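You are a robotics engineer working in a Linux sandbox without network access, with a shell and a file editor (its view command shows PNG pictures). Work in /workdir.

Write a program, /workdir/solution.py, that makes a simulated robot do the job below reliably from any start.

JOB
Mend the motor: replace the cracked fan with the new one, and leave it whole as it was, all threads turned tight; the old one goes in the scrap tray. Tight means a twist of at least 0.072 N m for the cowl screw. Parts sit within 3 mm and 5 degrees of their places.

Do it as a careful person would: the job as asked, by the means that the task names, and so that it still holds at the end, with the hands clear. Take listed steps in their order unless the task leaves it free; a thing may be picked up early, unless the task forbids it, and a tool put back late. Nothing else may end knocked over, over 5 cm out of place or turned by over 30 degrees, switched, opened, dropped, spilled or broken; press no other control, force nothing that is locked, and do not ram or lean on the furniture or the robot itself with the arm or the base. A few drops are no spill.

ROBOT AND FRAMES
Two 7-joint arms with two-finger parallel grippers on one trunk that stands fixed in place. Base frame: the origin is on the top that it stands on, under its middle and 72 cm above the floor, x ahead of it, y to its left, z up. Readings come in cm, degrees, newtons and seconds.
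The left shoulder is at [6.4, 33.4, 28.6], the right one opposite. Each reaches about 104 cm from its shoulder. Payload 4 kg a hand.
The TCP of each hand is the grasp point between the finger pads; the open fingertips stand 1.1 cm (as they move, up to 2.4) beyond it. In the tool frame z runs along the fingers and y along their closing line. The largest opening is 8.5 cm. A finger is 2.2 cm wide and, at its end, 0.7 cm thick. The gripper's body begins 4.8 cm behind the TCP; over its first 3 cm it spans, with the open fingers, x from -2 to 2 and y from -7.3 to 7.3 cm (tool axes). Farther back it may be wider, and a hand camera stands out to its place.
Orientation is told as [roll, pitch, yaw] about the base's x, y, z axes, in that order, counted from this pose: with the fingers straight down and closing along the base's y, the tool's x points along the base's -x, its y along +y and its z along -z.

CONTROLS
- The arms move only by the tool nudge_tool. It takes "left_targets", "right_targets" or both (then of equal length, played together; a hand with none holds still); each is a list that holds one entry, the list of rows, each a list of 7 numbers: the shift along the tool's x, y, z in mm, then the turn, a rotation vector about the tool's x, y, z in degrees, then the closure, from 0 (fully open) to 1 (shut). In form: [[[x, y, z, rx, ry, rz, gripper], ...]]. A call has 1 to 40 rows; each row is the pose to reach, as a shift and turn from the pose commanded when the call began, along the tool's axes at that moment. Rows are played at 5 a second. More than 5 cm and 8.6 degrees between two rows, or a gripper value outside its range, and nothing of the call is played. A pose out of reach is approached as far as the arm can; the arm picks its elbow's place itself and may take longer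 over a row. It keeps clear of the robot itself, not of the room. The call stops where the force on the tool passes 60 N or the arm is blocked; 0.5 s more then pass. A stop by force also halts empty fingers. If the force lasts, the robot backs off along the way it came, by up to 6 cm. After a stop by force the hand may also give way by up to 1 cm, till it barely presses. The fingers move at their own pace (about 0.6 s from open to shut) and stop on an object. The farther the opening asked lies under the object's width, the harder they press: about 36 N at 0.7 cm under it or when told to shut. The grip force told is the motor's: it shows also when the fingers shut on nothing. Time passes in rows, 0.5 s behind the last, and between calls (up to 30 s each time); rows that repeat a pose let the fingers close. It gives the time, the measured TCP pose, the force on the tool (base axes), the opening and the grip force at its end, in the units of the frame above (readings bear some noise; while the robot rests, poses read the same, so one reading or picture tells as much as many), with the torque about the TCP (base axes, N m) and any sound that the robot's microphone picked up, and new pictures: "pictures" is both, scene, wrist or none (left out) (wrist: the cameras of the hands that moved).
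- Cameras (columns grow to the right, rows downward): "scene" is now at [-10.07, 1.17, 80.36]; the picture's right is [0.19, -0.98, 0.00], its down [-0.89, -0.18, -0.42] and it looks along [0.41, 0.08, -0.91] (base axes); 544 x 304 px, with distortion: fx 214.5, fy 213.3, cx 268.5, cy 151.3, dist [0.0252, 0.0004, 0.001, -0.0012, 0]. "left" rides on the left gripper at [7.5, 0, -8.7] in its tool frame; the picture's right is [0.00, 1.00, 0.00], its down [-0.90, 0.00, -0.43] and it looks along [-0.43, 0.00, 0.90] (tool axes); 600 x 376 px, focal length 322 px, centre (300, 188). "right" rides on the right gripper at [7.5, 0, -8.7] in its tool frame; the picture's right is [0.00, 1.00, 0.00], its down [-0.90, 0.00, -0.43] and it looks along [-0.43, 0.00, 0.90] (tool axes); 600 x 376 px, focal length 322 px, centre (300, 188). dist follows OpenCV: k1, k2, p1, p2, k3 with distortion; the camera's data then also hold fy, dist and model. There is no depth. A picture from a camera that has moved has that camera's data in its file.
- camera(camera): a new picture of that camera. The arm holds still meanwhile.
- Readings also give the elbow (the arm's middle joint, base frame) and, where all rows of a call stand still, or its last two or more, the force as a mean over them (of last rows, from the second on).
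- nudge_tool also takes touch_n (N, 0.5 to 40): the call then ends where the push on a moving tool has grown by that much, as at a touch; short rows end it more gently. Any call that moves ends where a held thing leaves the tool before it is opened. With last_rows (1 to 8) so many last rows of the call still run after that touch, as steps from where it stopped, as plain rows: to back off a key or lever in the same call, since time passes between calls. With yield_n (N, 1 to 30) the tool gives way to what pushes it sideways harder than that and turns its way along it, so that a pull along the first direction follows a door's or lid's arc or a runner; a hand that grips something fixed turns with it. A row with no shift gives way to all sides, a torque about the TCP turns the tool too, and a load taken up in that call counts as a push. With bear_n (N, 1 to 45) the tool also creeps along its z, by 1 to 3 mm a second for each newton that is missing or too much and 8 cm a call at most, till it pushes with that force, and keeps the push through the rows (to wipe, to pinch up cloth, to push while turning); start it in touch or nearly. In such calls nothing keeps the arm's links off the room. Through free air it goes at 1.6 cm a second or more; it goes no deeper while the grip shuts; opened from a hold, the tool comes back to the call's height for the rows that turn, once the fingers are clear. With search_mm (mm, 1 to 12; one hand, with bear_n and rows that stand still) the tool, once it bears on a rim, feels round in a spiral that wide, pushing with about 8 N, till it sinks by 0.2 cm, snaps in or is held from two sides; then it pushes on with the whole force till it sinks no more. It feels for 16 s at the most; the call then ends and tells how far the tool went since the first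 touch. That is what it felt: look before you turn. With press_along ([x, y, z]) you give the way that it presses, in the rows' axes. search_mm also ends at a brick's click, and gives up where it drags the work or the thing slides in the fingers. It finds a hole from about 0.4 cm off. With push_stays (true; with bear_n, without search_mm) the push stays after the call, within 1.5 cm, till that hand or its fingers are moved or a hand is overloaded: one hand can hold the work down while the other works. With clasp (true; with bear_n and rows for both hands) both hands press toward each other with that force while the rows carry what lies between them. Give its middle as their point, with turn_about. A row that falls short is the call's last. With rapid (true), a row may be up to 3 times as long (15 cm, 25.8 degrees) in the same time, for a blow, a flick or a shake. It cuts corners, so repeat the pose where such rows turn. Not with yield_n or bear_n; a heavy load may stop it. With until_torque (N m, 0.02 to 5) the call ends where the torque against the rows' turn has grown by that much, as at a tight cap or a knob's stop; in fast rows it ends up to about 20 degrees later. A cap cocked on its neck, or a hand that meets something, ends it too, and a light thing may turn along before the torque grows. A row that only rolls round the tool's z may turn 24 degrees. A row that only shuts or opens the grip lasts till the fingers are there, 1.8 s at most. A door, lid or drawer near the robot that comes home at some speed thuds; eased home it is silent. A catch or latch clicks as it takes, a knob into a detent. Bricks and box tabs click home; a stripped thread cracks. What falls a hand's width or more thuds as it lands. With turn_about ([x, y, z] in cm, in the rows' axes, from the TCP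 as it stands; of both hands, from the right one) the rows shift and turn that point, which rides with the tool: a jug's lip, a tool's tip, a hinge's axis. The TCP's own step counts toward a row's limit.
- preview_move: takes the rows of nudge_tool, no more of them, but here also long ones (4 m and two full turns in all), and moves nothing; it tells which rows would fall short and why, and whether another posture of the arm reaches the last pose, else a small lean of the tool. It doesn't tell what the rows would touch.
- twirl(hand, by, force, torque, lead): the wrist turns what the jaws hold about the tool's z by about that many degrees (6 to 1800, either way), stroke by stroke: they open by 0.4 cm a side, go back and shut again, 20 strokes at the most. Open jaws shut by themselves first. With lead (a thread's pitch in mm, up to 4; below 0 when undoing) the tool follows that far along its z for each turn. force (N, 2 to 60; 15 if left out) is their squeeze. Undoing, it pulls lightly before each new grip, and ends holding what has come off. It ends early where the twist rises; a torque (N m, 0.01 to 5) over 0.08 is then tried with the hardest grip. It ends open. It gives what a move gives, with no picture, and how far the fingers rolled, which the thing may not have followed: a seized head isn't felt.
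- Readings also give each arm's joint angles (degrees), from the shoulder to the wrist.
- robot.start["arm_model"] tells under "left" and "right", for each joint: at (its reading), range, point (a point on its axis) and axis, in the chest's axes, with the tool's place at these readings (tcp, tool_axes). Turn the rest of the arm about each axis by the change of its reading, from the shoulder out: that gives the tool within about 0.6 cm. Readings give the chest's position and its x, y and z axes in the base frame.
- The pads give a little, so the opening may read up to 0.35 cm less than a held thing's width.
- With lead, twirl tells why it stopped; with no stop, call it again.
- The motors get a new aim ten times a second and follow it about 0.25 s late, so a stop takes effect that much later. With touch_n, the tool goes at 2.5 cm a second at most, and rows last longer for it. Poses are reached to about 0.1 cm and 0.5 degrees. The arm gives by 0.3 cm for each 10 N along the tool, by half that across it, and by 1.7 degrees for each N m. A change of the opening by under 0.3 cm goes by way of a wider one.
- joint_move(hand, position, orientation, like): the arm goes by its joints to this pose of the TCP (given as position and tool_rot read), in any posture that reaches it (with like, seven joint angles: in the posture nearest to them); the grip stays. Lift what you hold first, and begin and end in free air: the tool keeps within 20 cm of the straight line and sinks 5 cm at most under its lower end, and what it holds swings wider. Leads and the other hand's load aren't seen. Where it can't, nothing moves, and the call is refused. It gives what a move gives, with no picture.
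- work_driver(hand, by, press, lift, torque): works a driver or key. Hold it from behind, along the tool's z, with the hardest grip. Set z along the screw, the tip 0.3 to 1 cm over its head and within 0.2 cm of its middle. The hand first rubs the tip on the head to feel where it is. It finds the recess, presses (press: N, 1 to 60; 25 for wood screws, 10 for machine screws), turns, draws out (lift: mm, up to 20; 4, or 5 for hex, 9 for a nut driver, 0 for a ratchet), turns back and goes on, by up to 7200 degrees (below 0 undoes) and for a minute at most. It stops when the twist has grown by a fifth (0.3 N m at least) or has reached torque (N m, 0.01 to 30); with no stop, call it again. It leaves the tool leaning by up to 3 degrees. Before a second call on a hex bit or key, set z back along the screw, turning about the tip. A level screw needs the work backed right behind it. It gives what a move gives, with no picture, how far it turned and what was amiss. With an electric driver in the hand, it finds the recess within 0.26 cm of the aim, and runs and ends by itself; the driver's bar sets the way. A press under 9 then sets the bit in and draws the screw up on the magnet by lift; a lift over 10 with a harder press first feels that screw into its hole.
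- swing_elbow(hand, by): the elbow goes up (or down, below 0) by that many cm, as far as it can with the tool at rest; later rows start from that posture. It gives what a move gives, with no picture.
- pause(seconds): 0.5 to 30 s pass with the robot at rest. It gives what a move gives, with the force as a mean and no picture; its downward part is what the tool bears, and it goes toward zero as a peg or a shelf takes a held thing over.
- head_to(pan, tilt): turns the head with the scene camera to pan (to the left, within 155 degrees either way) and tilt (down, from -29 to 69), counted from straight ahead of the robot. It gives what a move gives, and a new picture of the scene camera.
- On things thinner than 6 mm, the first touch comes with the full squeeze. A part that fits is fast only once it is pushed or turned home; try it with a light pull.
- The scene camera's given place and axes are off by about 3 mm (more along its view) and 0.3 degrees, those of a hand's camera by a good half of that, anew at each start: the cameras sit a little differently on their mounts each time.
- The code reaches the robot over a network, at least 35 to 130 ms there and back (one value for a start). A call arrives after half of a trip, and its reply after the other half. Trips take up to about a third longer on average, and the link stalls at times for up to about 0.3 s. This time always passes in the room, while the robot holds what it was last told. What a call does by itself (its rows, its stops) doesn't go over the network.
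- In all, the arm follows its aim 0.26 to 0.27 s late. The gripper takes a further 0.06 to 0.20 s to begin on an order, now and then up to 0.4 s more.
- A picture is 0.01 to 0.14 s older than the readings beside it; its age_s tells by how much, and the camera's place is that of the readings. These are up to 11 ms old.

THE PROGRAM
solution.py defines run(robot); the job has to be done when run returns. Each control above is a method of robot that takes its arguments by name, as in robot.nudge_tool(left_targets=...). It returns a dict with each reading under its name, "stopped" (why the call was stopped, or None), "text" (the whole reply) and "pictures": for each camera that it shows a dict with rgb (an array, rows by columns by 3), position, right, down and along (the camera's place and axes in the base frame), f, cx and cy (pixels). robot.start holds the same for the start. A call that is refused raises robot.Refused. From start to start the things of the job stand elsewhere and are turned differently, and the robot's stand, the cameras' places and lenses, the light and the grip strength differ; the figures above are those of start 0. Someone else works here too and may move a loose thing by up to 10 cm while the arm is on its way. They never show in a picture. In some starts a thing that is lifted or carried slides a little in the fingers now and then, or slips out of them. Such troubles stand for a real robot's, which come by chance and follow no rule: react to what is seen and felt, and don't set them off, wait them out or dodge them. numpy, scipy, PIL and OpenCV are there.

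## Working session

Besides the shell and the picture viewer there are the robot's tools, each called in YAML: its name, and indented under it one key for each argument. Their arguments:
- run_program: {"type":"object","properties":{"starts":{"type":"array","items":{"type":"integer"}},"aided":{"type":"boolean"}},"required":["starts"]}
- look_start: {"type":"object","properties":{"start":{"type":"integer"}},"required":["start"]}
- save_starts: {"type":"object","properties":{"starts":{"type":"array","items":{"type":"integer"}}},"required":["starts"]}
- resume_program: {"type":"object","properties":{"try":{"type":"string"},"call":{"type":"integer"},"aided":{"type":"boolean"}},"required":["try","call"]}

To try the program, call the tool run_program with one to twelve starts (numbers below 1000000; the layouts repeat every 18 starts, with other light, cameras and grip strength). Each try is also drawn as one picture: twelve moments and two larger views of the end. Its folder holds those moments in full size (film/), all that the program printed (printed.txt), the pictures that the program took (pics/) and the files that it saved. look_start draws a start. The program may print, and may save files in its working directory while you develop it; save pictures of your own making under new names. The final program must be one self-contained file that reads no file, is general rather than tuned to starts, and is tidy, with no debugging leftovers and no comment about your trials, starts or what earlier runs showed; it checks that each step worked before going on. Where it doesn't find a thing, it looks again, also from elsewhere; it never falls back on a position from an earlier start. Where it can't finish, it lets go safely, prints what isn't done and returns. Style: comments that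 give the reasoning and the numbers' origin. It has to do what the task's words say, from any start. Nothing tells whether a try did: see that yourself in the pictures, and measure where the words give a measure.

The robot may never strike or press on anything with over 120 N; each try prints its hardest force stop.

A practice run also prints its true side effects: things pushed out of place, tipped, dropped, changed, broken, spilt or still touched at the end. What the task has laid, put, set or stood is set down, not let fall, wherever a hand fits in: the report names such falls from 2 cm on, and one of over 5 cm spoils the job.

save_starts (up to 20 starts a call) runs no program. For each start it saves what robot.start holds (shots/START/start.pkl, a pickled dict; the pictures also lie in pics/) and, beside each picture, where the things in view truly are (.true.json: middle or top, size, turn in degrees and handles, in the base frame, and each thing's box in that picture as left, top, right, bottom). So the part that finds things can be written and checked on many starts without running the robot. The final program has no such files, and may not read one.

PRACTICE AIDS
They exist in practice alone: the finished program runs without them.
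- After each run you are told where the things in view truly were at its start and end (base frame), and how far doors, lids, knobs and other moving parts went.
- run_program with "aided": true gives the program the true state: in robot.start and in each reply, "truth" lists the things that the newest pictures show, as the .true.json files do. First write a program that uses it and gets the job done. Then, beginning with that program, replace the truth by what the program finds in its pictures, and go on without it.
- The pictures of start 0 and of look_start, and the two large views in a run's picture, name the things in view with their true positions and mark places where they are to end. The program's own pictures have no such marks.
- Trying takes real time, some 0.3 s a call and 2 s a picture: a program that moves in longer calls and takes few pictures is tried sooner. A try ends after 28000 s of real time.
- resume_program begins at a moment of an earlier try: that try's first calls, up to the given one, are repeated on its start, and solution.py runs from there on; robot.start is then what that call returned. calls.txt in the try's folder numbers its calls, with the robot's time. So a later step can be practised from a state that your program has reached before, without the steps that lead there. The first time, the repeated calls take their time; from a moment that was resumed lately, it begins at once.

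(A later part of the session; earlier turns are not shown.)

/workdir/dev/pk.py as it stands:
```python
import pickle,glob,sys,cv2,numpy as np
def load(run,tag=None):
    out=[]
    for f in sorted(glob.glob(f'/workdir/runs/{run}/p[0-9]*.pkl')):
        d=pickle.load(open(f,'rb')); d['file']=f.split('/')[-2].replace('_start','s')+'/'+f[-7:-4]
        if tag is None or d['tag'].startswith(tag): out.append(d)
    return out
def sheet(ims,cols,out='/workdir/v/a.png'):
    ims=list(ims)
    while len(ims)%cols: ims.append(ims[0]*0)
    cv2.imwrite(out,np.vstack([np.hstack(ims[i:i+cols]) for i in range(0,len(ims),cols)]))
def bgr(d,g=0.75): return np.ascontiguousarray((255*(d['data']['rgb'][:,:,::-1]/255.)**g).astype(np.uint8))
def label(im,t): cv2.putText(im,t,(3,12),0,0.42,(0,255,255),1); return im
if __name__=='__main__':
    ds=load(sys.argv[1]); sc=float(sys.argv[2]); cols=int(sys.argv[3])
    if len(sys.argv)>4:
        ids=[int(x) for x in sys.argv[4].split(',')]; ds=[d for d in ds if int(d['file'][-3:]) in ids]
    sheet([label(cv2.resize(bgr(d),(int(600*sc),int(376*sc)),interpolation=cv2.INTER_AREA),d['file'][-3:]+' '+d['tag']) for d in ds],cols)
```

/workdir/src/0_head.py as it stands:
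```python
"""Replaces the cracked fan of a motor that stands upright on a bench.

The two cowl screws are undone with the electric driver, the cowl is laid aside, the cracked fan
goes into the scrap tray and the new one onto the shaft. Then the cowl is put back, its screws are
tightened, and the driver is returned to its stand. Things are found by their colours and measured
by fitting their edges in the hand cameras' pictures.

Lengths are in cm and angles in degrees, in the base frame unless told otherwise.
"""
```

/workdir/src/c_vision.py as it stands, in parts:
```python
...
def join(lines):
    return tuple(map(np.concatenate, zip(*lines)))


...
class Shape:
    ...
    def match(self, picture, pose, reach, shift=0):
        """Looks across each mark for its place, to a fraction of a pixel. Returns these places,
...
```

run_program:
  starts: [2,3,5,6,7,8,9,10,11,12,13,14]
  aided: true

```text
start 2: the program ran to its end; ended at 277 s after 133 calls; force stops 0; side effects: none; picture: runs/022_start2/film.png
truly, at the start (base frame, cm): new fan middle [29.5, 10.0, 1.1], turned 110.0 degrees; fan cowl middle [44.5, 19.1, 14.7], turned 45.0 degrees; cowl screw middle [40.4, 15.0, 12.5], turned 45.0 degrees; cowl screw middle [48.6, 23.2, 12.5], turned 45.0 degrees; cracked fan middle [44.5, 19.1, 14.0], turned 45.0 degrees; scrap tray top [11.9, 12.6, 0.4], turned -40.0 degrees; electric cross screwdriver middle [58.6, 43.2, 15.9], turned 45.0 degrees; way bar (green end pushed in: it drives in; red: o middle [58.3, 43.6, 10.8], slid to -0.5 (shut -0.5, open 0.5); leaflet middle [30.4, 51.1, 13.3], turned 22.0 degrees; electric cross screwdriver shaft middle [58.7, 43.2, 5.5], turned to -0.0 degrees (shut 0.0, open 360.0)
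truly, at the end (base frame, cm): new fan middle [29.5, 10.0, 1.1], turned 110.0 degrees; fan cowl middle [33.8, -0.8, 2.3], turned 45.0 degrees; cracked fan middle [18.2, 16.9, 5.1], turned 12.0 degrees; scrap tray top [11.9, 12.6, 0.4], turned -40.0 degrees; leaflet middle [30.4, 51.1, 13.3], turned 22.0 degrees
truly, parts that move: way bar (green end pushed in: it drives in; red: o slides from -5 (shut) to 5 (open) mm: -5 at the start, -5 to -5 on the way, -5 at the end; electric cross screwdriver shaft turns from 0 (shut) to 360 (open) degrees: -0 at the start, -0 to 8784.9 on the way, 8784.9 at the end
The cracked fan slipped out of the fingers; picking it up again.
Stopped: the right arm did not arrive (out of reach). Not done: put the cracked fan in the scrap tray; fit the new fan; put the cowl back; tighten the cowl screws and put the driver back

start 3: the program ran to its end; ended at 331 s after 180 calls; force stops 0; side effects: none; picture: runs/022_start3/film.png
truly, at the start (base frame, cm): new fan middle [41.8, 64.3, 1.1], turned -39.0 degrees; fan cowl middle [26.2, 44.5, 14.7], turned -135.0 degrees; cowl screw middle [30.3, 48.6, 12.5], turned -135.0 degrees; cracked fan middle [26.2, 44.5, 14.0], turned -135.0 degrees; scrap tray top [52.0, 39.0, 0.4], turned 99.0 degrees; leaflet middle [33.5, -0.5, 13.3], turned -132.0 degrees; electric cross screwdriver middle [12.1, 20.4, 15.9], turned -135.0 degrees; scrap tray middle [52.0, 39.0, 2.0], turned -171.0 degrees
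truly, at the end (base frame, cm): fan cowl middle [26.2, 44.5, 14.7], turned -135.0 degrees; cracked fan middle [51.8, 38.9, 1.5], turned -149.0 degrees; scrap tray top [52.0, 39.0, 0.4], turned 99.0 degrees; electric cross screwdriver middle [12.2, 20.4, 15.9], turned -135.0 degrees; way bar (green end pushed in: it drives in; red: o middle [12.5, 20.1, 10.8], slid to -0.5 (shut -0.5, open 0.5); leaflet middle [33.5, -0.5, 13.3], turned -132.0 degrees
truly, parts that move: electric cross screwdriver shaft turns from 0 (shut) to 360 (open) degrees: -0 at the start, -0 to 8557.6 on the way, 8557.6 at the end; way bar (green end pushed in: it drives in; red: o slides from -5 (shut) to 5 (open) mm: -5 at the start, -5 to -5 on the way, -5 at the end
Stopped: the left arm did not arrive (out of reach). Not done: tighten the cowl screws and put the driver back
    find driver near [12.  20.4]: [11.94 20.46  0.81] h45.5 l[0.53 0.97] (2.8s)

start 5: the program ran to its end; ended at 383 s after 197 calls; force stops 0; side effects: none; picture: runs/022_start5/film.png
truly, at the start (base frame, cm): new fan middle [41.9, 52.1, 1.1], turned -25.0 degrees; fan cowl middle [26.2, 44.5, 14.7], turned -135.0 degrees; cracked fan middle [26.2, 44.5, 14.0], turned -135.0 degrees; scrap tray top [56.0, 42.2, 0.4], turned 162.0 degrees; leaflet middle [42.0, 3.4, 13.3], turned -145.0 degrees; electric cross screwdriver middle [12.1, 20.4, 15.9], turned -135.0 degrees; scrap tray middle [56.0, 42.2, 2.0], turned -108.0 degrees
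truly, at the end (base frame, cm): new fan middle [26.2, 44.5, 14.0], turned 45.0 degrees; fan cowl middle [26.1, 44.5, 14.7], turned -135.0 degrees; cowl screw middle [30.3, 48.6, 12.5], turned 177.0 degrees; cracked fan middle [55.8, 42.2, 1.5], turned -150.0 degrees; scrap tray top [56.0, 42.2, 0.4], turned 162.0 degrees; leaflet middle [42.0, 3.4, 13.3], turned -145.0 degrees; electric cross screwdriver middle [12.0, 20.6, 15.9], turned -134.0 degrees; way bar (green end pushed in: it drives in; red: o middle [12.4, 20.2, 10.9], slid to -0.5 (shut -0.5, open 0.5); scrap tray middle [56.0, 42.2, 2.0], turned -108.0 degrees
truly, parts that move: way bar (green end pushed in: it drives in; red: o slides from -5 (shut) to 5 (open) mm: -5 at the start, -5 to 5 on the way, -5 at the end; electric cross screwdriver shaft turns from 0 (shut) to 360 (open) degrees: -0 at the start, -0 to 8598.3 on the way, 3763.5 at the end
The motor is mended, and the cracked fan is in the scrap tray.

start 6: the program ran to its end; ended at 380 s after 197 calls; force stops 0; side effects: none; picture: runs/022_start6/film.png
truly, at the start (base frame, cm): new fan middle [38.8, 56.8, 1.1], turned -25.0 degrees; fan cowl middle [26.2, 44.5, 14.7], turned -135.0 degrees; cracked fan middle [26.2, 44.5, 14.0], turned -135.0 degrees; scrap tray top [56.7, 45.2, 0.4], turned 148.0 degrees; leaflet middle [38.8, 14.1, 13.3], turned -128.0 degrees; electric cross screwdriver middle [12.1, 20.4, 15.9], turned -135.0 degrees; scrap tray middle [56.7, 45.2, 2.0], turned -122.0 degrees
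truly, at the end (base frame, cm): new fan middle [26.2, 44.6, 14.0], turned 46.0 degrees; fan cowl middle [26.2, 44.6, 14.7], turned -135.0 degrees; cowl screw middle [30.3, 48.6, 12.5], turned -59.0 degrees; cracked fan middle [56.6, 45.2, 1.5], turned -149.0 degrees; scrap tray top [56.7, 45.2, 0.4], turned 148.0 degrees; leaflet middle [38.8, 14.1, 13.3], turned -128.0 degrees; electric cross screwdriver middle [11.9, 20.2, 15.9], turned -135.0 degrees; way bar (green end pushed in: it drives in; red: o middle [12.3, 20.0, 10.8], slid to -0.5 (shut -0.5, open 0.5); scrap tray middle [56.7, 45.2, 2.0], turned -122.0 degrees
truly, parts that move: way bar (green end pushed in: it drives in; red: o slides from -5 (shut) to 5 (open) mm: -5 at the start, -5 to 5 on the way, -5 at the end; electric cross screwdriver shaft turns from 0 (shut) to 360 (open) degrees: -0 at the start, -0 to 8980 on the way, 4302.3 at the end
The motor is mended, and the cracked fan is in the scrap tray.

start 7: the program ran to its end; ended at 411 s after 228 calls; force stops 0; side effects: none; picture: runs/022_start7/film.png
truly, at the start (base frame, cm): new fan middle [25.0, -5.3, 1.1], turned 29.0 degrees; fan cowl middle [37.5, 12.0, 14.7], turned 45.0 degrees; cowl screw middle [33.4, 7.9, 12.5], turned 45.0 degrees; cowl screw middle [41.6, 16.1, 12.5], turned 45.0 degrees; cracked fan middle [37.5, 12.0, 14.0], turned 45.0 degrees; scrap tray top [17.9, 21.3, 0.4], turned -71.0 degrees; electric cross screwdriver middle [51.5, 36.1, 15.9], turned 45.0 degrees; way bar (green end pushed in: it drives in; red: o middle [51.2, 36.5, 10.8], slid to -0.5 (shut -0.5, open 0.5); leaflet middle [36.1, 53.7, 13.3], turned 49.0 degrees
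truly, at the end (base frame, cm): new fan middle [37.4, 12.0, 14.0], turned 49.0 degrees; fan cowl middle [37.4, 12.0, 14.7], turned 45.0 degrees; cowl screw middle [33.4, 7.9, 12.5], turned 134.0 degrees; cowl screw middle [41.6, 16.1, 12.5], turned -87.0 degrees; cracked fan middle [17.9, 21.4, 1.5], turned 60.0 degrees; scrap tray top [17.9, 21.3, 0.4], turned -71.0 degrees; electric cross screwdriver middle [51.4, 35.9, 15.9], turned 45.0 degrees; scrap tray middle [17.9, 21.3, 2.0], turned 19.0 degrees; electric cross screwdriver shaft middle [51.6, 36.1, 5.5], turned to 4080.7 degrees (shut 0.0, open 360.0)
truly, parts that move: way bar (green end pushed in: it drives in; red: o slides from -5 (shut) to 5 (open) mm: -5 at the start, -5 to 5 on the way, -5 at the end; electric cross screwdriver shaft turns from 0 (shut) to 360 (open) degrees: -0 at the start, -0 to 8836.7 on the way, 4080.7 at the end
The motor is mended, and the cracked fan is in the scrap tray.

start 8: the program ran to its end; ended at 390 s after 210 calls; force stops 0; side effects: none; picture: runs/022_start8/film.png
truly, at the start (base frame, cm): new fan middle [34.0, -2.7, 1.1], turned -106.0 degrees; fan cowl middle [44.5, 19.1, 14.7], turned 45.0 degrees; cowl screw middle [40.4, 15.0, 12.5], turned 45.0 degrees; cowl screw middle [48.6, 23.2, 12.5], turned 45.0 degrees; cracked fan middle [44.5, 19.1, 14.0], turned 45.0 degrees; scrap tray top [21.0, 23.5, 0.4], turned -60.0 degrees; electric cross screwdriver middle [58.6, 43.2, 15.9], turned 45.0 degrees; way bar (green end pushed in: it drives in; red: o middle [58.3, 43.6, 10.8], slid to -0.5 (shut -0.5, open 0.5); leaflet middle [22.0, 57.3, 13.3], turned 46.0 degrees; electric cross screwdriver shaft middle [58.7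, 43.2, 5.5], turned to -0.0 degrees (shut 0.0, open 360.0); scrap tray middle [21.0, 23.5, 2.0], turned 30.0 degrees
truly, at the end (base frame, cm): new fan middle [44.6, 19.1, 14.0], turned -135.0 degrees; fan cowl middle [44.5, 19.1, 14.7], turned 45.0 degrees; cowl screw middle [40.4, 15.0, 12.5], turned 103.0 degrees; cowl screw middle [48.6, 23.2, 12.5], turned -123.0 degrees; cracked fan middle [21.0, 23.4, 1.5], turned 75.0 degrees; scrap tray top [21.0, 23.5, 0.4], turned -60.0 degrees; electric cross screwdriver middle [58.7, 43.5, 15.9], turned 45.0 degrees; scrap tray middle [21.0, 23.5, 2.0], turned 30.0 degrees
truly, parts that move: way bar (green end pushed in: it drives in; red: o slides from -5 (shut) to 5 (open) mm: -5 at the start, -5 to 5 on the way, -5 at the end; electric cross screwdriver shaft turns from 0 (shut) to 360 (open) degrees: -0 at the start, -0 to 8790.3 on the way, 3986.6 at the end
The motor is mended, and the cracked fan is in the scrap tray.

start 9: the program ran to its end; ended at 391 s after 196 calls; force stops 0; side effects: none; picture: runs/022_start9/film.png
truly, at the start (base frame, cm): new fan middle [33.2, 59.3, 1.1], turned 84.0 degrees; fan cowl middle [26.2, 44.5, 14.7], turned -135.0 degrees; cowl screw middle [30.3, 48.6, 12.5], turned -135.0 degrees; cracked fan middle [26.2, 44.5, 14.0], turned -135.0 degrees; scrap tray top [52.7, 35.4, 0.4], turned 134.0 degrees; leaflet middle [34.4, 3.1, 13.3], turned -149.0 degrees; electric cross screwdriver middle [12.1, 20.4, 15.9], turned -135.0 degrees; scrap tray middle [52.7, 35.4, 2.0], turned -136.0 degrees
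truly, at the end (base frame, cm): new fan middle [26.1, 44.5, 14.0], turned 45.0 degrees; fan cowl middle [26.2, 44.6, 14.7], turned -135.0 degrees; cowl screw middle [30.3, 48.6, 12.5], turned 114.0 degrees; cracked fan middle [52.6, 35.4, 1.5], turned -164.0 degrees; scrap tray top [52.7, 35.4, 0.4], turned 134.0 degrees; electric cross screwdriver middle [12.1, 20.5, 15.9], turned -135.0 degrees; leaflet middle [34.4, 3.1, 13.3], turned -149.0 degrees; way bar (green end pushed in: it drives in; red: o middle [12.4, 20.1, 10.8], slid to -0.5 (shut -0.5, open 0.5); scrap tray middle [52.7, 35.4, 2.0], turned -136.0 degrees
truly, parts that move: way bar (green end pushed in: it drives in; red: o slides from -5 (shut) to 5 (open) mm: -5 at the start, -5 to 5 on the way, -5 at the end; electric cross screwdriver shaft turns from 0 (shut) to 360 (open) degrees: -0 at the start, -0 to 9018 on the way, 4141.2 at the end
The motor is mended, and the cracked fan is in the scrap tray.

start 10: the program ran to its end; ended at 406 s after 229 calls; force stops 0; side effects: none; picture: runs/022_start10/film.png
truly, at the start (base frame, cm): new fan middle [35.7, -12.7, 1.1], turned 56.0 degrees; fan cowl middle [19.8, 5.7, 14.7], turned 135.0 degrees; cowl screw middle [23.9, 1.6, 12.5], turned 135.0 degrees; cracked fan middle [19.8, 5.7, 14.0], turned 135.0 degrees; scrap tray top [28.6, -27.7, 0.4], turned 41.0 degrees; scrap tray middle [28.6, -27.7, 2.0], turned 131.0 degrees
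truly, at the end (base frame, cm): new fan middle [19.8, 5.6, 14.0], turned 135.0 degrees; fan cowl middle [19.9, 5.6, 14.7], turned 135.0 degrees; cowl screw middle [23.9, 1.6, 12.5], turned -68.0 degrees; cowl screw middle [15.7, 9.8, 12.5], turned -120.0 degrees; cracked fan middle [28.6, -27.6, 1.5], turned 136.0 degrees; scrap tray top [28.6, -27.7, 0.4], turned 41.0 degrees; electric cross screwdriver middle [-4.3, 19.6, 15.9], turned 135.0 degrees; scrap tray middle [28.6, -27.7, 2.0], turned 131.0 degrees; yellow cowls bin middle [31.1, -70.7, 4.5], turned 137.0 degrees; leaflet middle [-18.1, -10.0, 13.3], turned 131.0 degrees
truly, parts that move: electric cross screwdriver shaft turns from 0 (shut) to 360 (open) degrees: -0 at the start, -0 to 8488.3 on the way, 3696.3 at the end; way bar (green end pushed in: it drives in; red: o slides from -5 (shut) to 5 (open) mm: -5 at the start, -5 to 5 on the way, -5 at the end
The motor is mended, and the cracked fan is in the scrap tray.

start 11: the program ran to its end; ended at 427 s after 237 calls; force stops 0; side effects: none; picture: runs/022_start11/film.png
truly, at the start (base frame, cm): new fan middle [28.8, -1.8, 1.1], turned -170.0 degrees; fan cowl middle [16.3, 9.2, 14.7], turned 135.0 degrees; cracked fan middle [16.3, 9.2, 14.0], turned 135.0 degrees; scrap tray top [18.8, -20.3, 0.4], turned 64.0 degrees; scrap tray middle [18.8, -20.3, 2.0], turned 154.0 degrees
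truly, at the end (base frame, cm): new fan middle [16.3, 9.2, 14.0], turned 135.0 degrees; fan cowl middle [16.3, 9.2, 14.7], turned 135.0 degrees; cowl screw middle [20.4, 5.1, 12.5], turned -33.0 degrees; cracked fan middle [18.8, -20.2, 1.5], turned 120.0 degrees; scrap tray top [18.8, -20.3, 0.4], turned 64.0 degrees; electric cross screwdriver middle [-8.1, 23.3, 15.9], turned 134.0 degrees; scrap tray middle [18.8, -20.3, 2.0], turned 154.0 degrees; leaflet middle [-17.0, -7.3, 13.3], turned 139.0 degrees; yellow cowls bin middle [27.6, -67.2, 4.5], turned 137.0 degrees
truly, parts that move: way bar (green end pushed in: it drives in; red: o slides from -5 (shut) to 5 (open) mm: -5 at the start, -5 to 5 on the way, -5 at the end; electric cross screwdriver shaft turns from 0 (shut) to 360 (open) degrees: -0 at the start, -0 to 8755.1 on the way, 4024 at the end
The motor is mended, and the cracked fan is in the scrap tray.

start 12: the program ran to its end; ended at 399 s after 206 calls; force stops 0; side effects: none; picture: runs/022_start12/film.png
truly, at the start (base frame, cm): new fan middle [24.0, -4.7, 1.1], turned 85.0 degrees; fan cowl middle [16.3, 9.2, 14.7], turned 135.0 degrees; cracked fan middle [16.3, 9.2, 14.0], turned 135.0 degrees; scrap tray top [33.1, -20.5, 0.4], turned 22.0 degrees; scrap tray middle [33.1, -20.5, 2.0], turned 112.0 degrees
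truly, at the end (base frame, cm): new fan middle [16.3, 9.2, 14.0], turned 135.0 degrees; fan cowl middle [16.3, 9.1, 14.7], turned 135.0 degrees; cowl screw middle [20.4, 5.1, 12.5], turned 72.0 degrees; cowl screw middle [12.2, 13.3, 12.5], turned -92.0 degrees; cracked fan middle [33.1, -20.7, 1.5], turned 135.0 degrees; scrap tray top [33.1, -20.5, 0.4], turned 22.0 degrees; electric cross screwdriver middle [-8.0, 23.5, 15.9], turned 135.0 degrees; way bar (green end pushed in: it drives in; red: o middle [-8.3, 23.1, 10.8], slid to -0.5 (shut -0.5, open 0.5); yellow cowls bin middle [27.6, -67.2, 4.5], turned 137.0 degrees; scrap tray middle [33.1, -20.5, 2.0], turned 112.0 degrees
truly, parts that move: way bar (green end pushed in: it drives in; red: o slides from -5 (shut) to 5 (open) mm: -5 at the start, -5 to 5 on the way, -5 at the end; electric cross screwdriver shaft turns from 0 (shut) to 360 (open) degrees: -0 at the start, -0 to 8623.9 on the way, 3800.8 at the end
The motor is mended, and the cracked fan is in the scrap tray.

start 13: the program ran to its end; ended at 408 s after 203 calls; force stops 0; side effects: none; picture: runs/022_start13/film.png
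truly, at the start (base frame, cm): new fan middle [40.3, -8.1, 1.1], turned -81.0 degrees; fan cowl middle [23.3, 2.1, 14.7], turned 135.0 degrees; cowl screw middle [27.4, -2.0, 12.5], turned 135.0 degrees; cracked fan middle [23.3, 2.1, 14.0], turned 135.0 degrees; scrap tray top [21.3, -21.1, 0.4], turned 79.0 degrees; scrap tray middle [21.3, -21.1, 2.0], turned 169.0 degrees; electric cross screwdriver middle [-0.8, 16.2, 15.9], turned 135.0 degrees
truly, at the end (base frame, cm): new fan middle [23.3, 2.2, 14.0], turned -45.0 degrees; fan cowl middle [23.4, 2.1, 14.7], turned 135.0 degrees; cowl screw middle [27.4, -2.0, 12.5], turned -174.0 degrees; cracked fan middle [21.3, -21.0, 1.5], turned 120.0 degrees; scrap tray top [21.3, -21.1, 0.4], turned 79.0 degrees; electric cross screwdriver middle [-0.8, 16.5, 15.9], turned 135.0 degrees; scrap tray middle [21.3, -21.1, 2.0], turned 169.0 degrees
truly, parts that move: way bar (green end pushed in: it drives in; red: o slides from -5 (shut) to 5 (open) mm: -5 at the start, -5 to 5 on the way, -5 at the end; electric cross screwdriver shaft turns from 0 (shut) to 360 (open) degrees: -0 at the start, -0 to 8836.3 on the way, 4024.1 at the end
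The motor is mended, and the cracked fan is in the scrap tray.

start 14: the program ran to its end; ended at 454 s after 237 calls; force stops 0; side effects: none; picture: runs/022_start14/film.png
truly, at the start (base frame, cm): new fan middle [45.3, 63.2, 1.1], turned 22.0 degrees; fan cowl middle [26.2, 44.5, 14.7], turned -135.0 degrees; cowl screw middle [30.3, 48.6, 12.5], turned -135.0 degrees; cracked fan middle [26.2, 44.5, 14.0], turned -135.0 degrees; scrap tray top [59.8, 38.1, 0.4], turned 130.0 degrees; leaflet middle [36.2, 15.2, 13.3], turned -127.0 degrees; electric cross screwdriver middle [12.1, 20.4, 15.9], turned -135.0 degrees; scrap tray middle [59.8, 38.1, 2.0], turned -140.0 degrees
truly, at the end (base frame, cm): new fan middle [26.1, 44.6, 14.0], turned 45.0 degrees; fan cowl middle [26.1, 44.6, 14.7], turned -135.0 degrees; cowl screw middle [30.3, 48.6, 12.5], turned 180.0 degrees; cracked fan middle [59.7, 38.3, 1.5], turned -150.0 degrees; leaflet middle [36.2, 15.2, 13.3], turned -127.0 degrees; electric cross screwdriver middle [11.8, 20.4, 15.9], turned -135.0 degrees; way bar (green end pushed in: it drives in; red: o middle [12.2, 20.1, 10.9], slid to -0.5 (shut -0.5, open 0.5); scrap tray middle [59.8, 38.1, 2.0], turned -140.0 degrees
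truly, parts that move: electric cross screwdriver shaft turns from 0 (shut) to 360 (open) degrees: -0 at the start, -0 to 8573.9 on the way, 3846.3 at the end; way bar (green end pushed in: it drives in; red: o slides from -5 (shut) to 5 (open) mm: -5 at the start, -5 to 5 on the way, -5 at the end
The motor is mended, and the cracked fan is in the scrap tray.
```

```bash
cd /workdir; sed -n '/== scrap/,$p' runs/022_start2/log.txt | cut -c1-180 | grep -v "^  File\|^    [~^]"; echo ------; sed -n '/== tighten/,$p' runs/022_start3/log.txt | cut -c1-180| grep -v "^  File\|^    [~^]"; echo -----;  sed -n '/== remove/,/== tighten/p' runs/022_start7/log.txt | cut -c1-180
```

```text
== scrap_old_fan
 21 214s l approach<take<scrap_old_fan [44.4 19.2 21.8] q [ 11  19 -12 101   4  60   4]
    on_motor cracked fan: [ 0.06 -0.04 13.02] h-0.1 l[0.23 0.04]
    shut 2.39
 22 229s l check_grip<take<scrap_old_fan [44.4 19.  21.8] q [ 11  19 -12 101   4  60   3]
    held cracked fan: [ 0.   -0.03  0.08] h-0.0 l[-0.39  0.25]
    stop: stopped in row 15 (left hand): the held thing left the tool; the commanded pose is now the [10.8  16.49 27.97] [-0.8 -0.6  0.1]
    !! nudge_tool ['heard: thud']
The cracked fan slipped out of the fingers; picking it up again.
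 23 238s l look_down<locate<after_slip [10.8 16.7 22. ] q [ 30 -16 -32 134  -9  60  18]
    find cracked fan near [10.9 16.3]: None
 24 241s l look_down<locate<after_slip [19.1 17.8 22.5] q [ 19  -9 -25 130  -5  58   5]
    find cracked fan near [19. 18.]: [17.17 17.59 -0.  ] h12.0 l[0. 0.]
 25 251s r approach<take<scrap_old_fan [17.  17.6  8.8] q [ 71  42 -11  88  10  51  -1]
    find cracked fan near [17.2 17.6]: None
 26 254s r look_down<locate<approach<take<scrap_old_fan [17.1 17.6 22. ] q [ 71  33 -11  79   6  69  -7]
    find cracked fan near [17.2 17.6]: None
 27 257s r look_down<locate<approach<take<scrap_old_fan [38.  18.3 22.3] q [56 45 -4 55  3 80  0]
    find cracked fan near [38.  18.5]: None
 28 260s r look_down<locate<approach<take<scrap_old_fan [42.  11.4 22.2] q [50 39 -1 66  1 75 -6]
    find cracked fan near [42.  11.5]: None
 29 263s s look_round<outlooks<guesses<locate<approach<take<scrap_old_f
 30 265s s look_round<outlooks<guesses<locate<approach<take<scrap_old_f
 31 267s s look_round<outlooks<guesses<locate<approach<take<scrap_old_f
 32 270s r look_down<outlooks<guesses<locate<approach<take<scrap_old_fa [17.4 17.7 42. ] q [ 73  31 -10  44   6 105  -6]
 33 273s r look_down<outlooks<guesses<locate<approach<take<scrap_old_fa [28.1 27.  42. ] q [ 68  44  -9  21   7 103   4]
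    !! nudge_tool ['right hand out of reach, approached as far as the arm can: row 6 (row 6: joint 4 at its end (1 is at the shoulder); short by 0.6 cm and 3.0 degrees)']
persist
    return step()
    self.take(arm, OLD_FAN)
    grasp = self.approach(arm, kind)
    self.locate(kind, arm)
    picture = self.look_down(arm or self.hand_for(np.r_[place[:2], kind.height], fine=False), place, height)
    arm.travel(pose)
    self.move(*path, goal, stride=3.0 if self.load else 4.5)
    raise Trouble(f'the {self.name} arm did not arrive ({stopped or "out of reach"})')
<run_path>.Trouble: the right arm did not arrive (out of reach)

s: [-17.6, -7.9, 28.4, 91.9, 3.5, 94.7, -3.7]
left_elbow: [0.46, 32.02, 70.21]
right_position: [19.49, 41.2, 35.76]
right_tool_rot: [1.6, 21.4, -96.7]
right_contact_force: [0.0, -0.2, 0.3]
right_moment: [-0.02, 0.0, -0.03]
right_width: 4.15
right_grasp_force: 0.1
right_joint angles: [79.8, 59.6, 5.4, 2.3, -5.0, 96.6, 3.5]
right_elbow: [13.01, 2.37, 49.86]
right hand out of reach, approached as far as the arm can: row 6 (row 6: joint 4 at its end (1 is at the shoulder); short by 0.6 cm and 3.0 degrees)
right joints allow a turn about the tool's z of: [180.0, -170.0]
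chest position: [0.01, -0.01, 28.57]
chest axes: [[1.0, 0.0, 0.0], [0.0, 1.0, 0.0], [0.0, 0.0, 1.0]]
head pan, tilt: [0.1, 65.0]
 34 276s l  [23.  54.1 42.2] q [-18  -8  28  92   4  95  -4]
 35 276s r  [19.5 41.2 35.8] q [80 60  5  2 -5 97  4]
Stopped: the right arm did not arrive (out of reach). Not done: put the cracked fan in the scrap tray; fit the new fan; put the cowl back; tighten the cowl screws and put the drive
------
== tighten_screws
 35 291s l approach<take<take_driver<tighten_screws [12.  20.6 27.8] q [-37 -46 -33 128 -24  93 -34]
    find driver near [12.  20.5]: [11.97 20.31  0.8 ] h44.9 l[-1.85 -0.08] (2.9s)
    shut 4.23
    !! nudge_tool ["left hand out of reach, approached as far as the arm can: row 2 (row 2: the arm would meet the robot's body; short by 2.0 cm and 0.0 degrees)"]
Traceback (most recent call last):
<run_path>.Trouble: the left arm did not arrive (out of reach)

: [-45.6, -50.3, -35.5, 138.8, -28.3, 86.6, -21.8]
left_elbow: [-17.14, 10.32, 55.03]
left hand out of reach, approached as far as the arm can: row 2 (row 2: the arm would meet the robot's body; short by 2.0 cm and 0.0 degrees)
right_position: [23.42, -12.31, 42.0]
right_tool_rot: [0.2, -0.1, -129.9]
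right_contact_force: [0.4, -0.5, -0.1]
right_moment: [-0.03, 0.03, 0.01]
right_width: 8.52
right_grasp_force: 0.0
right_joint angles: [59.0, -6.1, 7.9, 91.4, 1.0, 94.7, -0.9]
right_elbow: [3.85, -36.87, 70.27]
left joints allow a turn about the tool's z of: [0.0, -10.0]
chest position: [-0.0, 0.0, 28.59]
chest axes: [[1.0, 0.0, 0.0], [0.0, 1.0, 0.0], [0.0, 0.0, 1.0]]
head pan, tilt: [-0.1, 65.0]
 36 308s l  [11.9 20.9 21.8] q [-46 -50 -36 139 -28  87 -22]
 37 308s r  [ 23.4 -12.3  42. ] q [59 -6  8 91  1 95 -1]
Stopped: the left arm did not arrive (out of reach). Not done: tighten the cowl screws and put the driver back
 38 311s l check_grip<bring<stow_driver<let_go [12.1 20.5 29.2] q [-46 -50 -31 126 -24  99 -24]
    held driver: [0.1  0.   0.03] h0.3 l[ 0.01 -0.14]
    stand [-27.09  -6.86   0.8 ] h-0.3 l[0. 0.]
    stop: stopped in row 20 (left hand): the force on the tool changed by as much as was asked; the  [12.01 20.4  19.48] [ 0.5  0.  -2.6]
 39 326s l stow_driver<let_go [12.2 20.5 28.3] q [-46 -50 -32 127 -24  98 -25]
    find driver near [12.  20.4]: [11.94 20.46  0.81] h45.5 l[0.53 0.97] (2.8s)
-----
== remove_cowl
    free spot [20.  6.  0.]
 17 164s l look_down<remove_cowl [19.9  5.9 26.1] q [ 32   4 -32 112   3  65  -6]
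 18 166s l approach<take<remove_cowl [37.6 12.  23.2] q [ 17  16 -20 104   6  62   6]
    on_motor cowl: [ 0.07 -0.11 12.46] h-0.0 l[ 0.53 -0.71]
    shut 2.79
 19 179s l check_grip<take<remove_cowl [37.4 12.1 23.3] q [ 17  15 -20 104   6  62   6]
    held cowl: [-0.01 -0.11  0.1 ] h0.2 l[0.04 0.36] (2.6s)
    free spot [20.  6.  0.]
 20 186s l check_grip<bring<set_down<put_aside<remove_cowl [19.9  6.2 11.6] q [ 40  20 -28 128  16  35 -19]
    held cowl: [ 0.03  0.03 -0.05] h-0.1 l[0.01 0.08]
    stop: stopped in row 8 (left hand): the force on the tool changed by as much as was asked; the c [19.95  5.8   6.01] [0.  0.2 0.7]
== scrap_old_fan
 21 204s r approach<take<scrap_old_fan [37.4 12.3 21.6] q [52 37 -6 71  4 72  5]
    on_motor cracked fan: [ 0.03  0.04 12.98] h0.0 l[ 0.23 -0.4 ]
    shut 2.35
 22 217s r check_grip<take<scrap_old_fan [37.4 12.  21.6] q [52 37 -6 72  4 72  5]
    held cracked fan: [-0.    0.07  0.01] h-0.6 l[ 0.28 -0.64]
 23 220s r look_down<locate<scrap_old_fan [16.8 17.6 27.8] q [ 71  31 -12  71   6  79  -7]
    find scrap tray near [18.  21.4]: [17.86 21.4   0.  ] h19.5 l[0. 0.]
 24 224s r check_grip<bring<set_down<scrap_old_fan [18.2 21.3  9.8] q [ 71  46 -11  78  10  57  -6]
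    held cracked fan: None
    stop: stopped in row 8 (right hand): the force on the tool changed by as much as was asked; the  [17.86 21.41  4.2 ] [-0.4 -0.1 -0.5]
 25 233s r scrap_old_fan [17.9 21.5 10.3] q [ 71  46 -11  78  10  58  -6]
== fit_new_fan
 26 245s l approach<take<mount<fit_new_fan [24.8 -5.3  8.9] q [ 46  35 -25 107  22  42 -23]
    find new fan near [25.  -5.2]: [25.02 -5.23 -0.  ] h29.1 l[0. 0.]
    shut 2.44
 27 255s l check_grip<take<mount<fit_new_fan [25.1 -5.1  8.6] q [ 46  36 -25 108  22  41 -22]
    held new fan: [ 0.   -0.08  0.08] h-0.1 l[ 0.36 -0.15]
 28 260s l check_grip<bring<mount<fit_new_fan [37.3 12.1 19.3] q [ 18  18 -20 109   8  54   4]
    held new fan: [-0.04  0.04  0.03] h0.0 l[0.48 0.07]
    stop: stopped in row 17 (left hand): the force on the tool changed by as much as was asked; the  [37.44 12.07 16.57] [-0.3 -1.   1.2]
 29 271s l mount<fit_new_fan [37.3 12.1 22.5] q [ 17  16 -20 106   6  60   5]
    on_motor new fan: [ 0.01 -0.08 13.04] h3.8 l[-0.09 -0.15]
== refit_cowl
 30 275s l approach<take<mount<refit_cowl [20.   5.8 11.1] q [ 41  21 -27 128  17  34 -20]
    find cowl near [20.   5.8]: [19.93  5.82  0.  ] h29.9 l[0. 0.]
    shut 2.79
 31 286s l check_grip<take<mount<refit_cowl [20.1  5.8 10.9] q [ 41  22 -27 128  17  34 -20]
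    held cowl: [ 0.03 -0.03  0.04] h0.2 l[0.1  0.39]
 32 290s l check_grip<bring<mount<refit_cowl [37.2 12.2 22.1] q [ 18  16 -20 106   6  59   5]
    held cowl: [ 0.04 -0.02  0.04] h-0.1 l[ 0.03 -0.12]
    stop: stopped in row 22 (left hand): the force on the tool changed by as much as was asked; the  [37.39 12.02 18.39] [-0.3  1.2  0.7]
 33 299s l mount<refit_cowl [37.3 12.  24.4] q [ 18  14 -20 103   6  63   6]
    on_motor cowl: [-0.05  0.07 12.41] h0.4 l[1.8  0.05]
== tighten_screws
```

View /workdir/runs/022_start2/film.png

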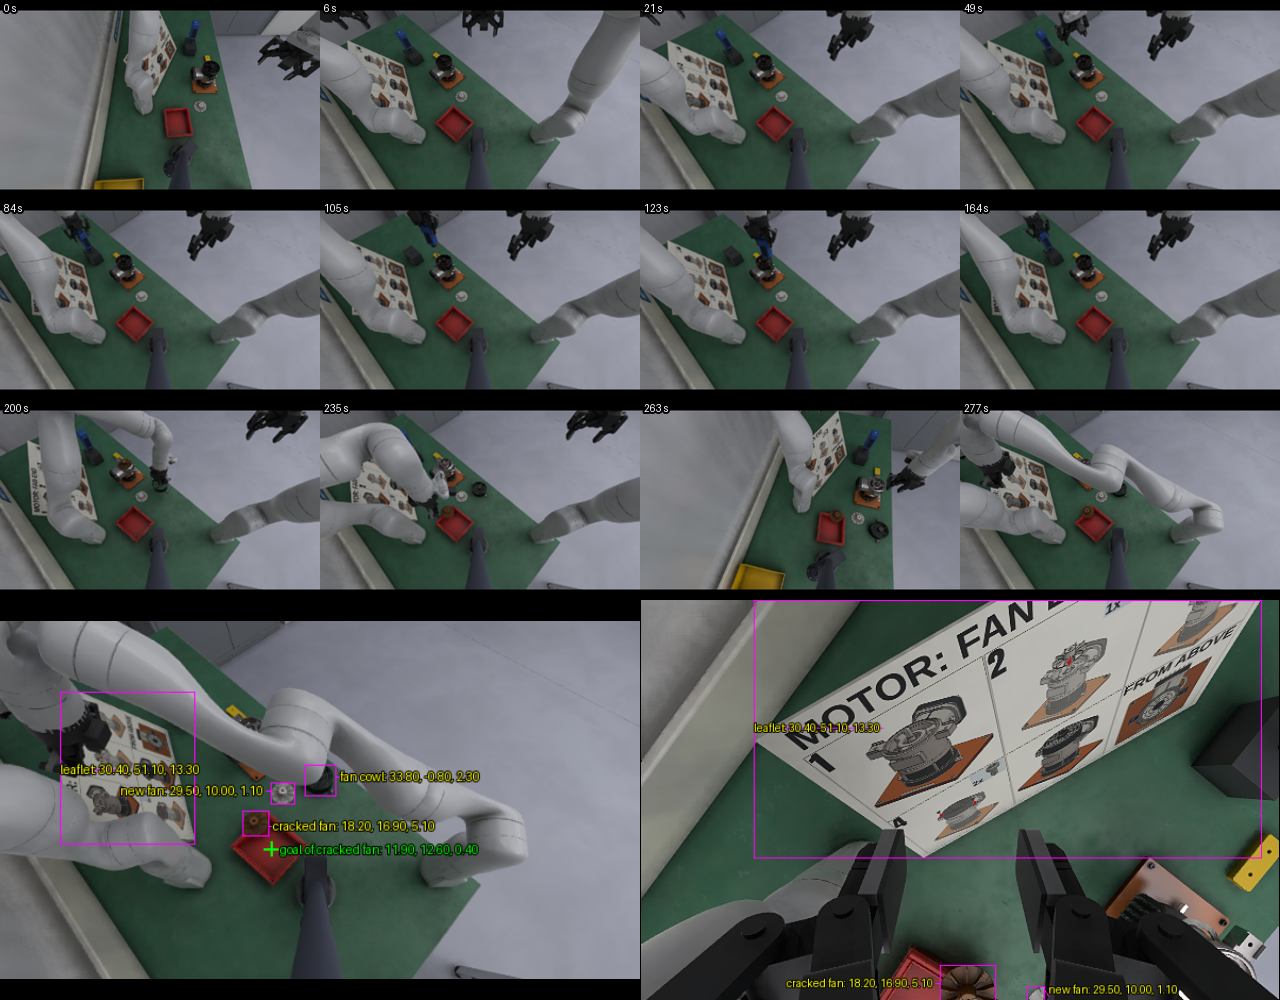

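```bash
cd /workdir; cat > dev/odd.py <<'EOF'
import sys,re,glob
for f in sorted(glob.glob(f'/workdir/runs/{sys.argv[1]}_start*/log.txt'),key=lambda f:int(re.findall(r'start(\d+)',f)[0])):
    out=[]; last=''; step=''; n=0
    for l in open(f):
        l=l.rstrip()
        if l.startswith('=='): step=l[3:9]
        m=re.match(r' *(\d+) +(\d+)s (\w) (\S*)',l)
        if m and not l.startswith('    '): last=m.group(1)+m.group(3); 
        m=re.match(r'    held (.*): \[(.*?)\] h(\S+) l\[(.*?)\]',l)
        if m:
            p=[float(x) for x in m.group(2).split()]; a=[float(x) for x in m.group(4).split()]+[float(m.group(3))]
            if max(map(abs,p))>0.3 or max(map(abs,a))>2.5: out.append(f'{last} held {m.group(1)} {p} {a}')
        elif 'None' in l and (step!='survey' or 'motor' in l): out.append(last+' '+l.strip()[:50])
        elif 'slipped' in l or 'Stopped' in l: out.append(last+' '+l[:70])
        elif '!!' in l and 'click' not in l: out.append(last+' '+l.strip()[3:190])
        elif 'stop:' in l and 'as much as was asked' not in l and 'torque grew' not in l: out.append(last+' '+l.strip()[:150])
        elif 'straightened' in l: out.append(last+' str')
        elif re.match(r'    bear (3|6).0 x5',l):
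            t=[float(x) for x in l.split('[')[1].split(']')[0].split()]; n+=1
            if abs(abs(t[0])-5.8)>0.22 or abs(t[1])>0.22 or n>4: out.append(last+' '+l.strip())
        elif 'on_motor' in l:
            m=re.search(r'\[(.*?)\] h(\S+) l\[(.*?)\]',l); p=[float(x) for x in m.group(1).split()]
            if abs((float(m.group(2))+90)%180-90)>2 or max(map(abs,p[:2]))>0.2: out.append(last+' '+l.strip())
    print(f.split('/')[-2][4:],'|',' | '.join(out))
EOF
python3 dev/odd.py 022; python3 dev/odd.py 021; sed -n '/== loosen/,/== remove/p' runs/022_start2/log.txt | cut -c1-170
```

```text
start2 | 3s str | 15l bear 3.0 x5 tip [27.01  7.03  0.84] | 22l stop: stopped in row 15 (left hand): the held thing left the tool; the commanded pose is now the [10.8  16.49 27.97] [-0.8 -0.6  0.1] | 22l nudge_tool ['heard: thud'] | 22l The cracked fan slipped out of the fingers; picking it up again. | 23l find cracked fan near [10.9 16.3]: None | 25r find cracked fan near [17.2 17.6]: None | 26r find cracked fan near [17.2 17.6]: None | 27r find cracked fan near [38.  18.5]: None | 28r find cracked fan near [42.  11.5]: None | 33r nudge_tool ['right hand out of reach, approached as far as the arm can: row 6 (row 6: joint 4 at its end (1 is at the shoulder); short by 0.6 cm and 3.0 degrees)'] | 35r Stopped: the right arm did not arrive (out of reach). Not done: put th
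start3 | 3s str | 23l find scrap tray near [52.  39.1]: None (2.3s) | 25l held cracked fan [0.12, 0.0, 0.14] [1.13, -0.04, 3.4] | 35l nudge_tool ["left hand out of reach, approached as far as the arm can: row 2 (row 2: the arm would meet the robot's body; short by 2.0 cm and 0.0 degrees)"] | 37r Stopped: the left arm did not arrive (out of reach). Not done: tighten
start5 | 3s str
start6 | 15l bear 3.0 x5 tip [-27.14  -6.99   1.57] | 39l bear 6.0 x5 tip [-5.89  0.01 13.67]
start7 | 3s str | 24r held cracked fan: None | 29l on_motor new fan: [ 0.01 -0.08 13.04] h3.8 l[-0.09 -0.15]
start8 | 3s str
start9 | 3s str | 28l held new fan [0.02, 0.07, -0.54] [0.77, -0.4, 1.1]
start10 | 13l str | 17l str
start11 | 3s str | 16l str | 29l str
start12 | 3s str
start13 | 3s str | 9l str | 24l held cracked fan [-0.09, 0.01, 0.09] [-0.51, -0.23, 3.1]
start14 | 3s str | 24l held cracked fan [0.11, 0.01, 0.07] [0.69, 0.19, 5.4] | 28l stop: stopped in row 5 (left hand): it sank and bears again, or is held from two sides; the comm [26.15 44.58 16.55] [ 1.1 -1.   0.3] | 28l bear 6.0 x5 tip [ 0.01  0.02 12.89] | 29l on_motor new fan: [ 0.01 -0.01 12.94] h174.2 l[ 0.11 -0.08] | 30l on_motor new fan: [ 0.02  0.   12.95] h174.3 l[-0.23 -0.08] | 43l bear 6.0 x5 tip [-5.9   0.01 13.63] | 47l bear 3.0 x5 tip [-27.11  -6.91   0.74]
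start0 | 3s str
start1 | 4l find motor near [25. 43.]: None | 23l nudge_tool ['heard: thud'] | 23l The cracked fan slipped out of the fingers; picking it up again. | 26l held cracked fan [0.24, -0.01, 0.43] [0.52, -0.49, 1.0] | 43r Stopped: the driver's way bar can't be made out. Not done: tighten the
start4 | 3s str | 28l held new fan [0.1, -0.02, 0.02] [-0.29, -1.24, -3.2] | 29l str
== loosen_screws
 11  73s l approach<take<take_driver<loosen_screws [58.5 43.  27.8] q [ -6  32   9  68  -5  80 -30]
    find driver near [58.7 43.2]: [58.55 43.09  0.82] h45.0 l[-0.57  0.02] (3.8s)
    shut 4.24
 12  89s l check_grip<take<take_driver<loosen_screws [58.6 43.3 29.4] q [ -6  32   9  65  -5  83 -30]
    held driver: [ 0.04 -0.07  0.01] h0.1 l[-0.2  -0.15]
    stand [26.95  7.04  0.8 ] h0.1 l[0. 0.]
    way (np.False_, np.int64(1))
 13  94s l check_grip<bring<onto_screw<undo<loosen_screws [48.6 23.1 35.5] q [ 9 17 -6 77  2 85  0]
    held driver: [-0.01 -0.02 -0.01] h-0.1 l[-0.07  0.08]
    bear 6.0 x5 tip [ 5.81  0.09 13.2 ]
    bear 12.0 x3 tip [ 5.81  0.07 13.3 ]
    bear 12.0 x30 tip [ 5.84  0.1  13.66]
 14 111s l check_grip<bring<onto_screw<undo<loosen_screws [40.6 14.8 35.2] q [ 19  11 -11  86   2  83 -15]
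    held driver: [ 0.02 -0.01 -0.02] h0.3 l[-0.04 -0.  ]
    bear 6.0 x5 tip [-5.78  0.07 13.18]
    bear 12.0 x3 tip [-5.78  0.07 13.27]
    bear 12.0 x30 tip [-5.72  0.02 13.62]
 15 131s l check_grip<bring<stow_driver<loosen_screws [58.6 43.3 29. ] q [ -6  32   9  66  -4  82 -31]
    held driver: [-0.06  0.    0.04] h-0.0 l[0.07 0.15]
    stand [26.97  7.03  0.8 ] h0.1 l[0. 0.]
    stop: stopped in row 13 (left hand): the force on the tool changed by as much as was asked; the  [58.67 43.16 24.76] [ 0.  -0.1 -2.5]
    bear 3.0 x5 tip [27.01  7.03  0.84]
    stop: stopped in row 4 (left hand): the force on the tool changed by as much as was asked; the c [58.65 42.97 19.44] [-1.5  0.5 -2.1]
 16 168s l stow_driver<loosen_screws [58.8 42.8 28.5] q [ -6  32   9  66  -5  81 -31]
    find driver near [58.6 43.1]: [58.58 43.18  0.85] h45.8 l[1.41 0.38] (3.6s)
== remove_cowl
```

```bash
cd /workdir; tail -32 runs/022_start3/calls.txt | cut -c1-150; cat dev/kin.py | head -50
```

```text
149 278.1 s nudge_tool
150 278.2 s camera
151 279.1 s nudge_tool
152 283.9 s nudge_tool
153 285.1 s nudge_tool
154 286.1 s nudge_tool
155 286.2 s camera
156 291.4 s nudge_tool
157 291.4 s camera
158 295.2 s nudge_tool
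159 300.1 s nudge_tool
160 300.8 s nudge_tool
161 301.6 s nudge_tool
162 302.4 s nudge_tool
163 304.8 s nudge_tool
164 306.8 s nudge_tool
165 307.8 s nudge_tool
166 307.8 s camera
167 307.9 s camera
168 310.2 s nudge_tool
169 311.1 s nudge_tool
170 311.2 s camera
171 312.1 s nudge_tool
172 312.9 s nudge_tool
173 313.7 s nudge_tool
174 318.5 s nudge_tool
175 323.0 s nudge_tool
176 324.4 s nudge_tool
177 326.0 s nudge_tool
178 326.1 s camera
179 330.5 s nudge_tool
180 331.3 s nudge_tool
import numpy as np, pickle, json
from scipy.spatial.transform import Rotation as Rot
from scipy.optimize import least_squares
import sys; sys.path.insert(0,'/workdir/dev')
from lib0 import down, rpy2R
class Kin:
    def __init__(s,start,h):
        m=start['arm_model'][h]; C=np.array(start['chest axes']).T; c=np.array(start['chest position'])
        s.q0=np.array(m['at']); s.rng=np.array(m['range']); s.pt=np.array(m['point'])@C.T+c
        s.ax=np.array(m['axis'])@C.T; s.ax/=np.linalg.norm(s.ax,axis=1)[:,None]
        s.tcp=C@np.array(m['tcp'])+c; s.R=rpy2R(start[h+'_tool_rot'])
    def fk(s,q):
        R=np.eye(3); t=np.zeros(3); pts=[]
        Rs=Rot.from_rotvec(s.ax*np.radians(q-s.q0)[:,None]).as_matrix()
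        for Ri,p in zip(Rs,s.pt):
            pts.append(R@p+t); t=t+R@(p-Ri@p); R=R@Ri
        return R@s.tcp+t,R@s.R,np.array(pts)
    def ik(s,p,R):
        b=np.degrees(np.arctan2(p[1]-s.pt[0,1],p[0]-s.pt[0,0]))
        yaw=np.degrees(np.arctan2(-R[0,1],R[1,1])); sg=np.sign(s.ax[0,2])
        q=np.array([sg*b,10,0,100,0,70,sg*((yaw-b)%360-180)]); q=np.clip(q,s.rng[:,0]+1,s.rng[:,1]-1)
        def res(q):
            pp,RR,_=s.fk(q); return np.r_[pp-p,Rot.from_matrix(RR@R.T).as_rotvec(degrees=True)*0.5,q[2]*0.003]
        r=least_squares(res,q,bounds=(s.rng[:,0],s.rng[:,1]),xtol=1e-5,ftol=1e-5)
        return r.x,np.linalg.norm(r.fun[:6])
def things(i):
    T={}
    for c in ['scene','left','right']:
        for t in json.load(open(f'/workdir/shots/{i}/pics/000_{c}.true.json'))['things']:
            T[t['name']]=t
    return T
if __name__=='__main__':
    np.set_printoptions(precision=0,suppress=True)
    for i in [0,2,1,4,10,11]:
        st=pickle.load(open(f'shots/{i}/start.pkl','rb')); T=things(i); k=Kin(st,'left'); kr=Kin(st,'right')
        M=np.array(T['fan cowl']['centre'])*[1,1,0]; a=T['fan cowl']['yaw']; u=np.array([np.cos(np.radians(a)),np.sin(np.radians(a)),0]); v=np.array([-u[1],u[0],0]); Z=np.array([0,0,1.])
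        print('layout',i,M,a)
        for n,p in [('driver',M+27*u+7.1*v+19.4*Z),('driver up',M+27*u+7.1*v+38*Z),('screw+',M+5.8*u+31.7*Z),('screw- up',M-5.8*u+38*Z),('screw-',M-5.8*u+31.7*Z),('rack',M+17*u-5*v+4*Z),('knob',M+16*Z),('fan',np.array(T['new fan']['centre'])+Z*2.5),('tray',np.array(T['scrap tray'].get('top',T['scrap tray'].get('centre')))*[1,1,0]+Z*4.5)]:
            b=np.degrees(np.arctan2(p[1]-33,p[0]-6)); q,e=k.ik(p,down(b+180))
            br=np.degrees(np.arctan2(p[1]+33,p[0]-6)); qr,er=kr.ik(p,down(br+180))
            print('  %-9s'%n,p,'bearing-yaw %4.0f'%((b-a+180)%360-180),q,'%.1f'%e,' right err %.1f'%er)
```

```bash
cd /workdir; cat src/0_head.py src/a_geometry.py src/b_picture.py src/c_vision.py src/d_arm.py src/e_job.py > solution.py; cat >> solution.py <<'EOF'

def run(robot):
    def show(t, r): print(t, '%.1f' % r['time_s'], r['left_position'], r['left_tool_rot'], r['left_joint angles'], r['left_elbow'], r['left_contact_force'], r.get('stopped'))
    show('start', robot.start)
    for by in (25, 25, 5):
        try:
            r = robot.swing_elbow(hand='left', by=by); show('swing', r); print([l for l in r['text'].split('\n') if 'elbow' in l or 'swing' in l])
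        except robot.Refused as e: print('refused', e)
EOF
```

```text
(no output)
```

resume_program:
  try: "022_start3"
  call: 157

```text
start 3: the program ran to its end; ended at 295 s after 3 calls; force stops 0; side effects: none; picture: runs/023_start3/film.png
truly, at the start (base frame, cm): new fan middle [41.8, 64.3, 1.1], turned -39.0 degrees; fan cowl middle [26.2, 44.5, 14.7], turned -135.0 degrees; cowl screw middle [30.3, 48.6, 12.5], turned -135.0 degrees; cracked fan middle [26.2, 44.5, 14.0], turned -135.0 degrees; scrap tray top [52.0, 39.0, 0.4], turned 99.0 degrees; leaflet middle [33.5, -0.5, 13.3], turned -132.0 degrees; electric cross screwdriver middle [12.1, 20.4, 15.9], turned -135.0 degrees; scrap tray middle [52.0, 39.0, 2.0], turned -171.0 degrees
truly, at the end (base frame, cm): new fan middle [41.8, 64.3, 1.1], turned -39.0 degrees; fan cowl middle [26.2, 44.6, 14.7], turned -135.0 degrees; cracked fan middle [26.2, 44.5, 14.0], turned -135.0 degrees; scrap tray top [52.0, 39.0, 0.4], turned 99.0 degrees; electric cross screwdriver middle [12.2, 20.7, 15.9], turned -137.0 degrees; leaflet middle [33.5, -0.5, 13.3], turned -132.0 degrees
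start 289.6 [12.08, 20.6, 29.84] [0.2, -0.2, -134.4] [-32.9, -44.1, -31.8, 124.7, -21.9, 94.5, -38.4] [-19.12, 17.43, 58.49] [0.9, 0.9, -0.5] None
swing 292.4 [12.09, 20.6, 29.84] [0.1, -0.2, -134.5] [24.6, -26.5, -19.3, 124.9, -8.8, 80.2, -86.0] [-10.85, 41.46, 66.29] [-0.9, 0.2, 0.1] None
['left_elbow: [-10.85, 41.46, 66.29]', 'right_elbow: [4.07, -37.0, 70.59]']
swing 293.8 [12.09, 20.61, 29.84] [0.2, -0.2, -134.5] [40.9, -24.7, -11.5, 125.2, -5.1, 78.9, -96.0] [-6.77, 45.2, 66.85] [-0.6, 0.9, 0.0] None
['left_elbow: [-6.77, 45.2, 66.85]', 'right_elbow: [4.07, -37.0, 70.59]']
swing 294.6 [12.09, 20.6, 29.85] [0.2, -0.2, -134.5] [40.9, -24.7, -11.6, 125.1, -5.1, 79.0, -95.9] [-6.77, 45.2, 66.85] [0.2, 0.3, -0.7] None
['left_elbow: [-6.77, 45.2, 66.85]', 'right_elbow: [4.07, -37.0, 70.59]']
```

```bash
cd /workdir; ls runs | tail -3; wc -l src/* dev/log.py; tail -8 solution.py; cd dev; python3 pk.py 022_start2 1 2 23,24,25,26
```

```text
022_start8
022_start9
023_start3
    9 src/0_head.py
   95 src/a_geometry.py
  137 src/b_picture.py
  288 src/c_vision.py
  194 src/d_arm.py
  558 src/e_job.py
   19 src/f_run.py
   71 dev/log.py
 1371 total

def run(robot):
    def show(t, r): print(t, '%.1f' % r['time_s'], r['left_position'], r['left_tool_rot'], r['left_joint angles'], r['left_elbow'], r['left_contact_force'], r.get('stopped'))
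    show('start', robot.start)
    for by in (25, 25, 5):
        try:
            r = robot.swing_elbow(hand='left', by=by); show('swing', r); print([l for l in r['text'].split('\n') if 'elbow' in l or 'swing' in l])
        except robot.Refused as e: print('refused', e)
```

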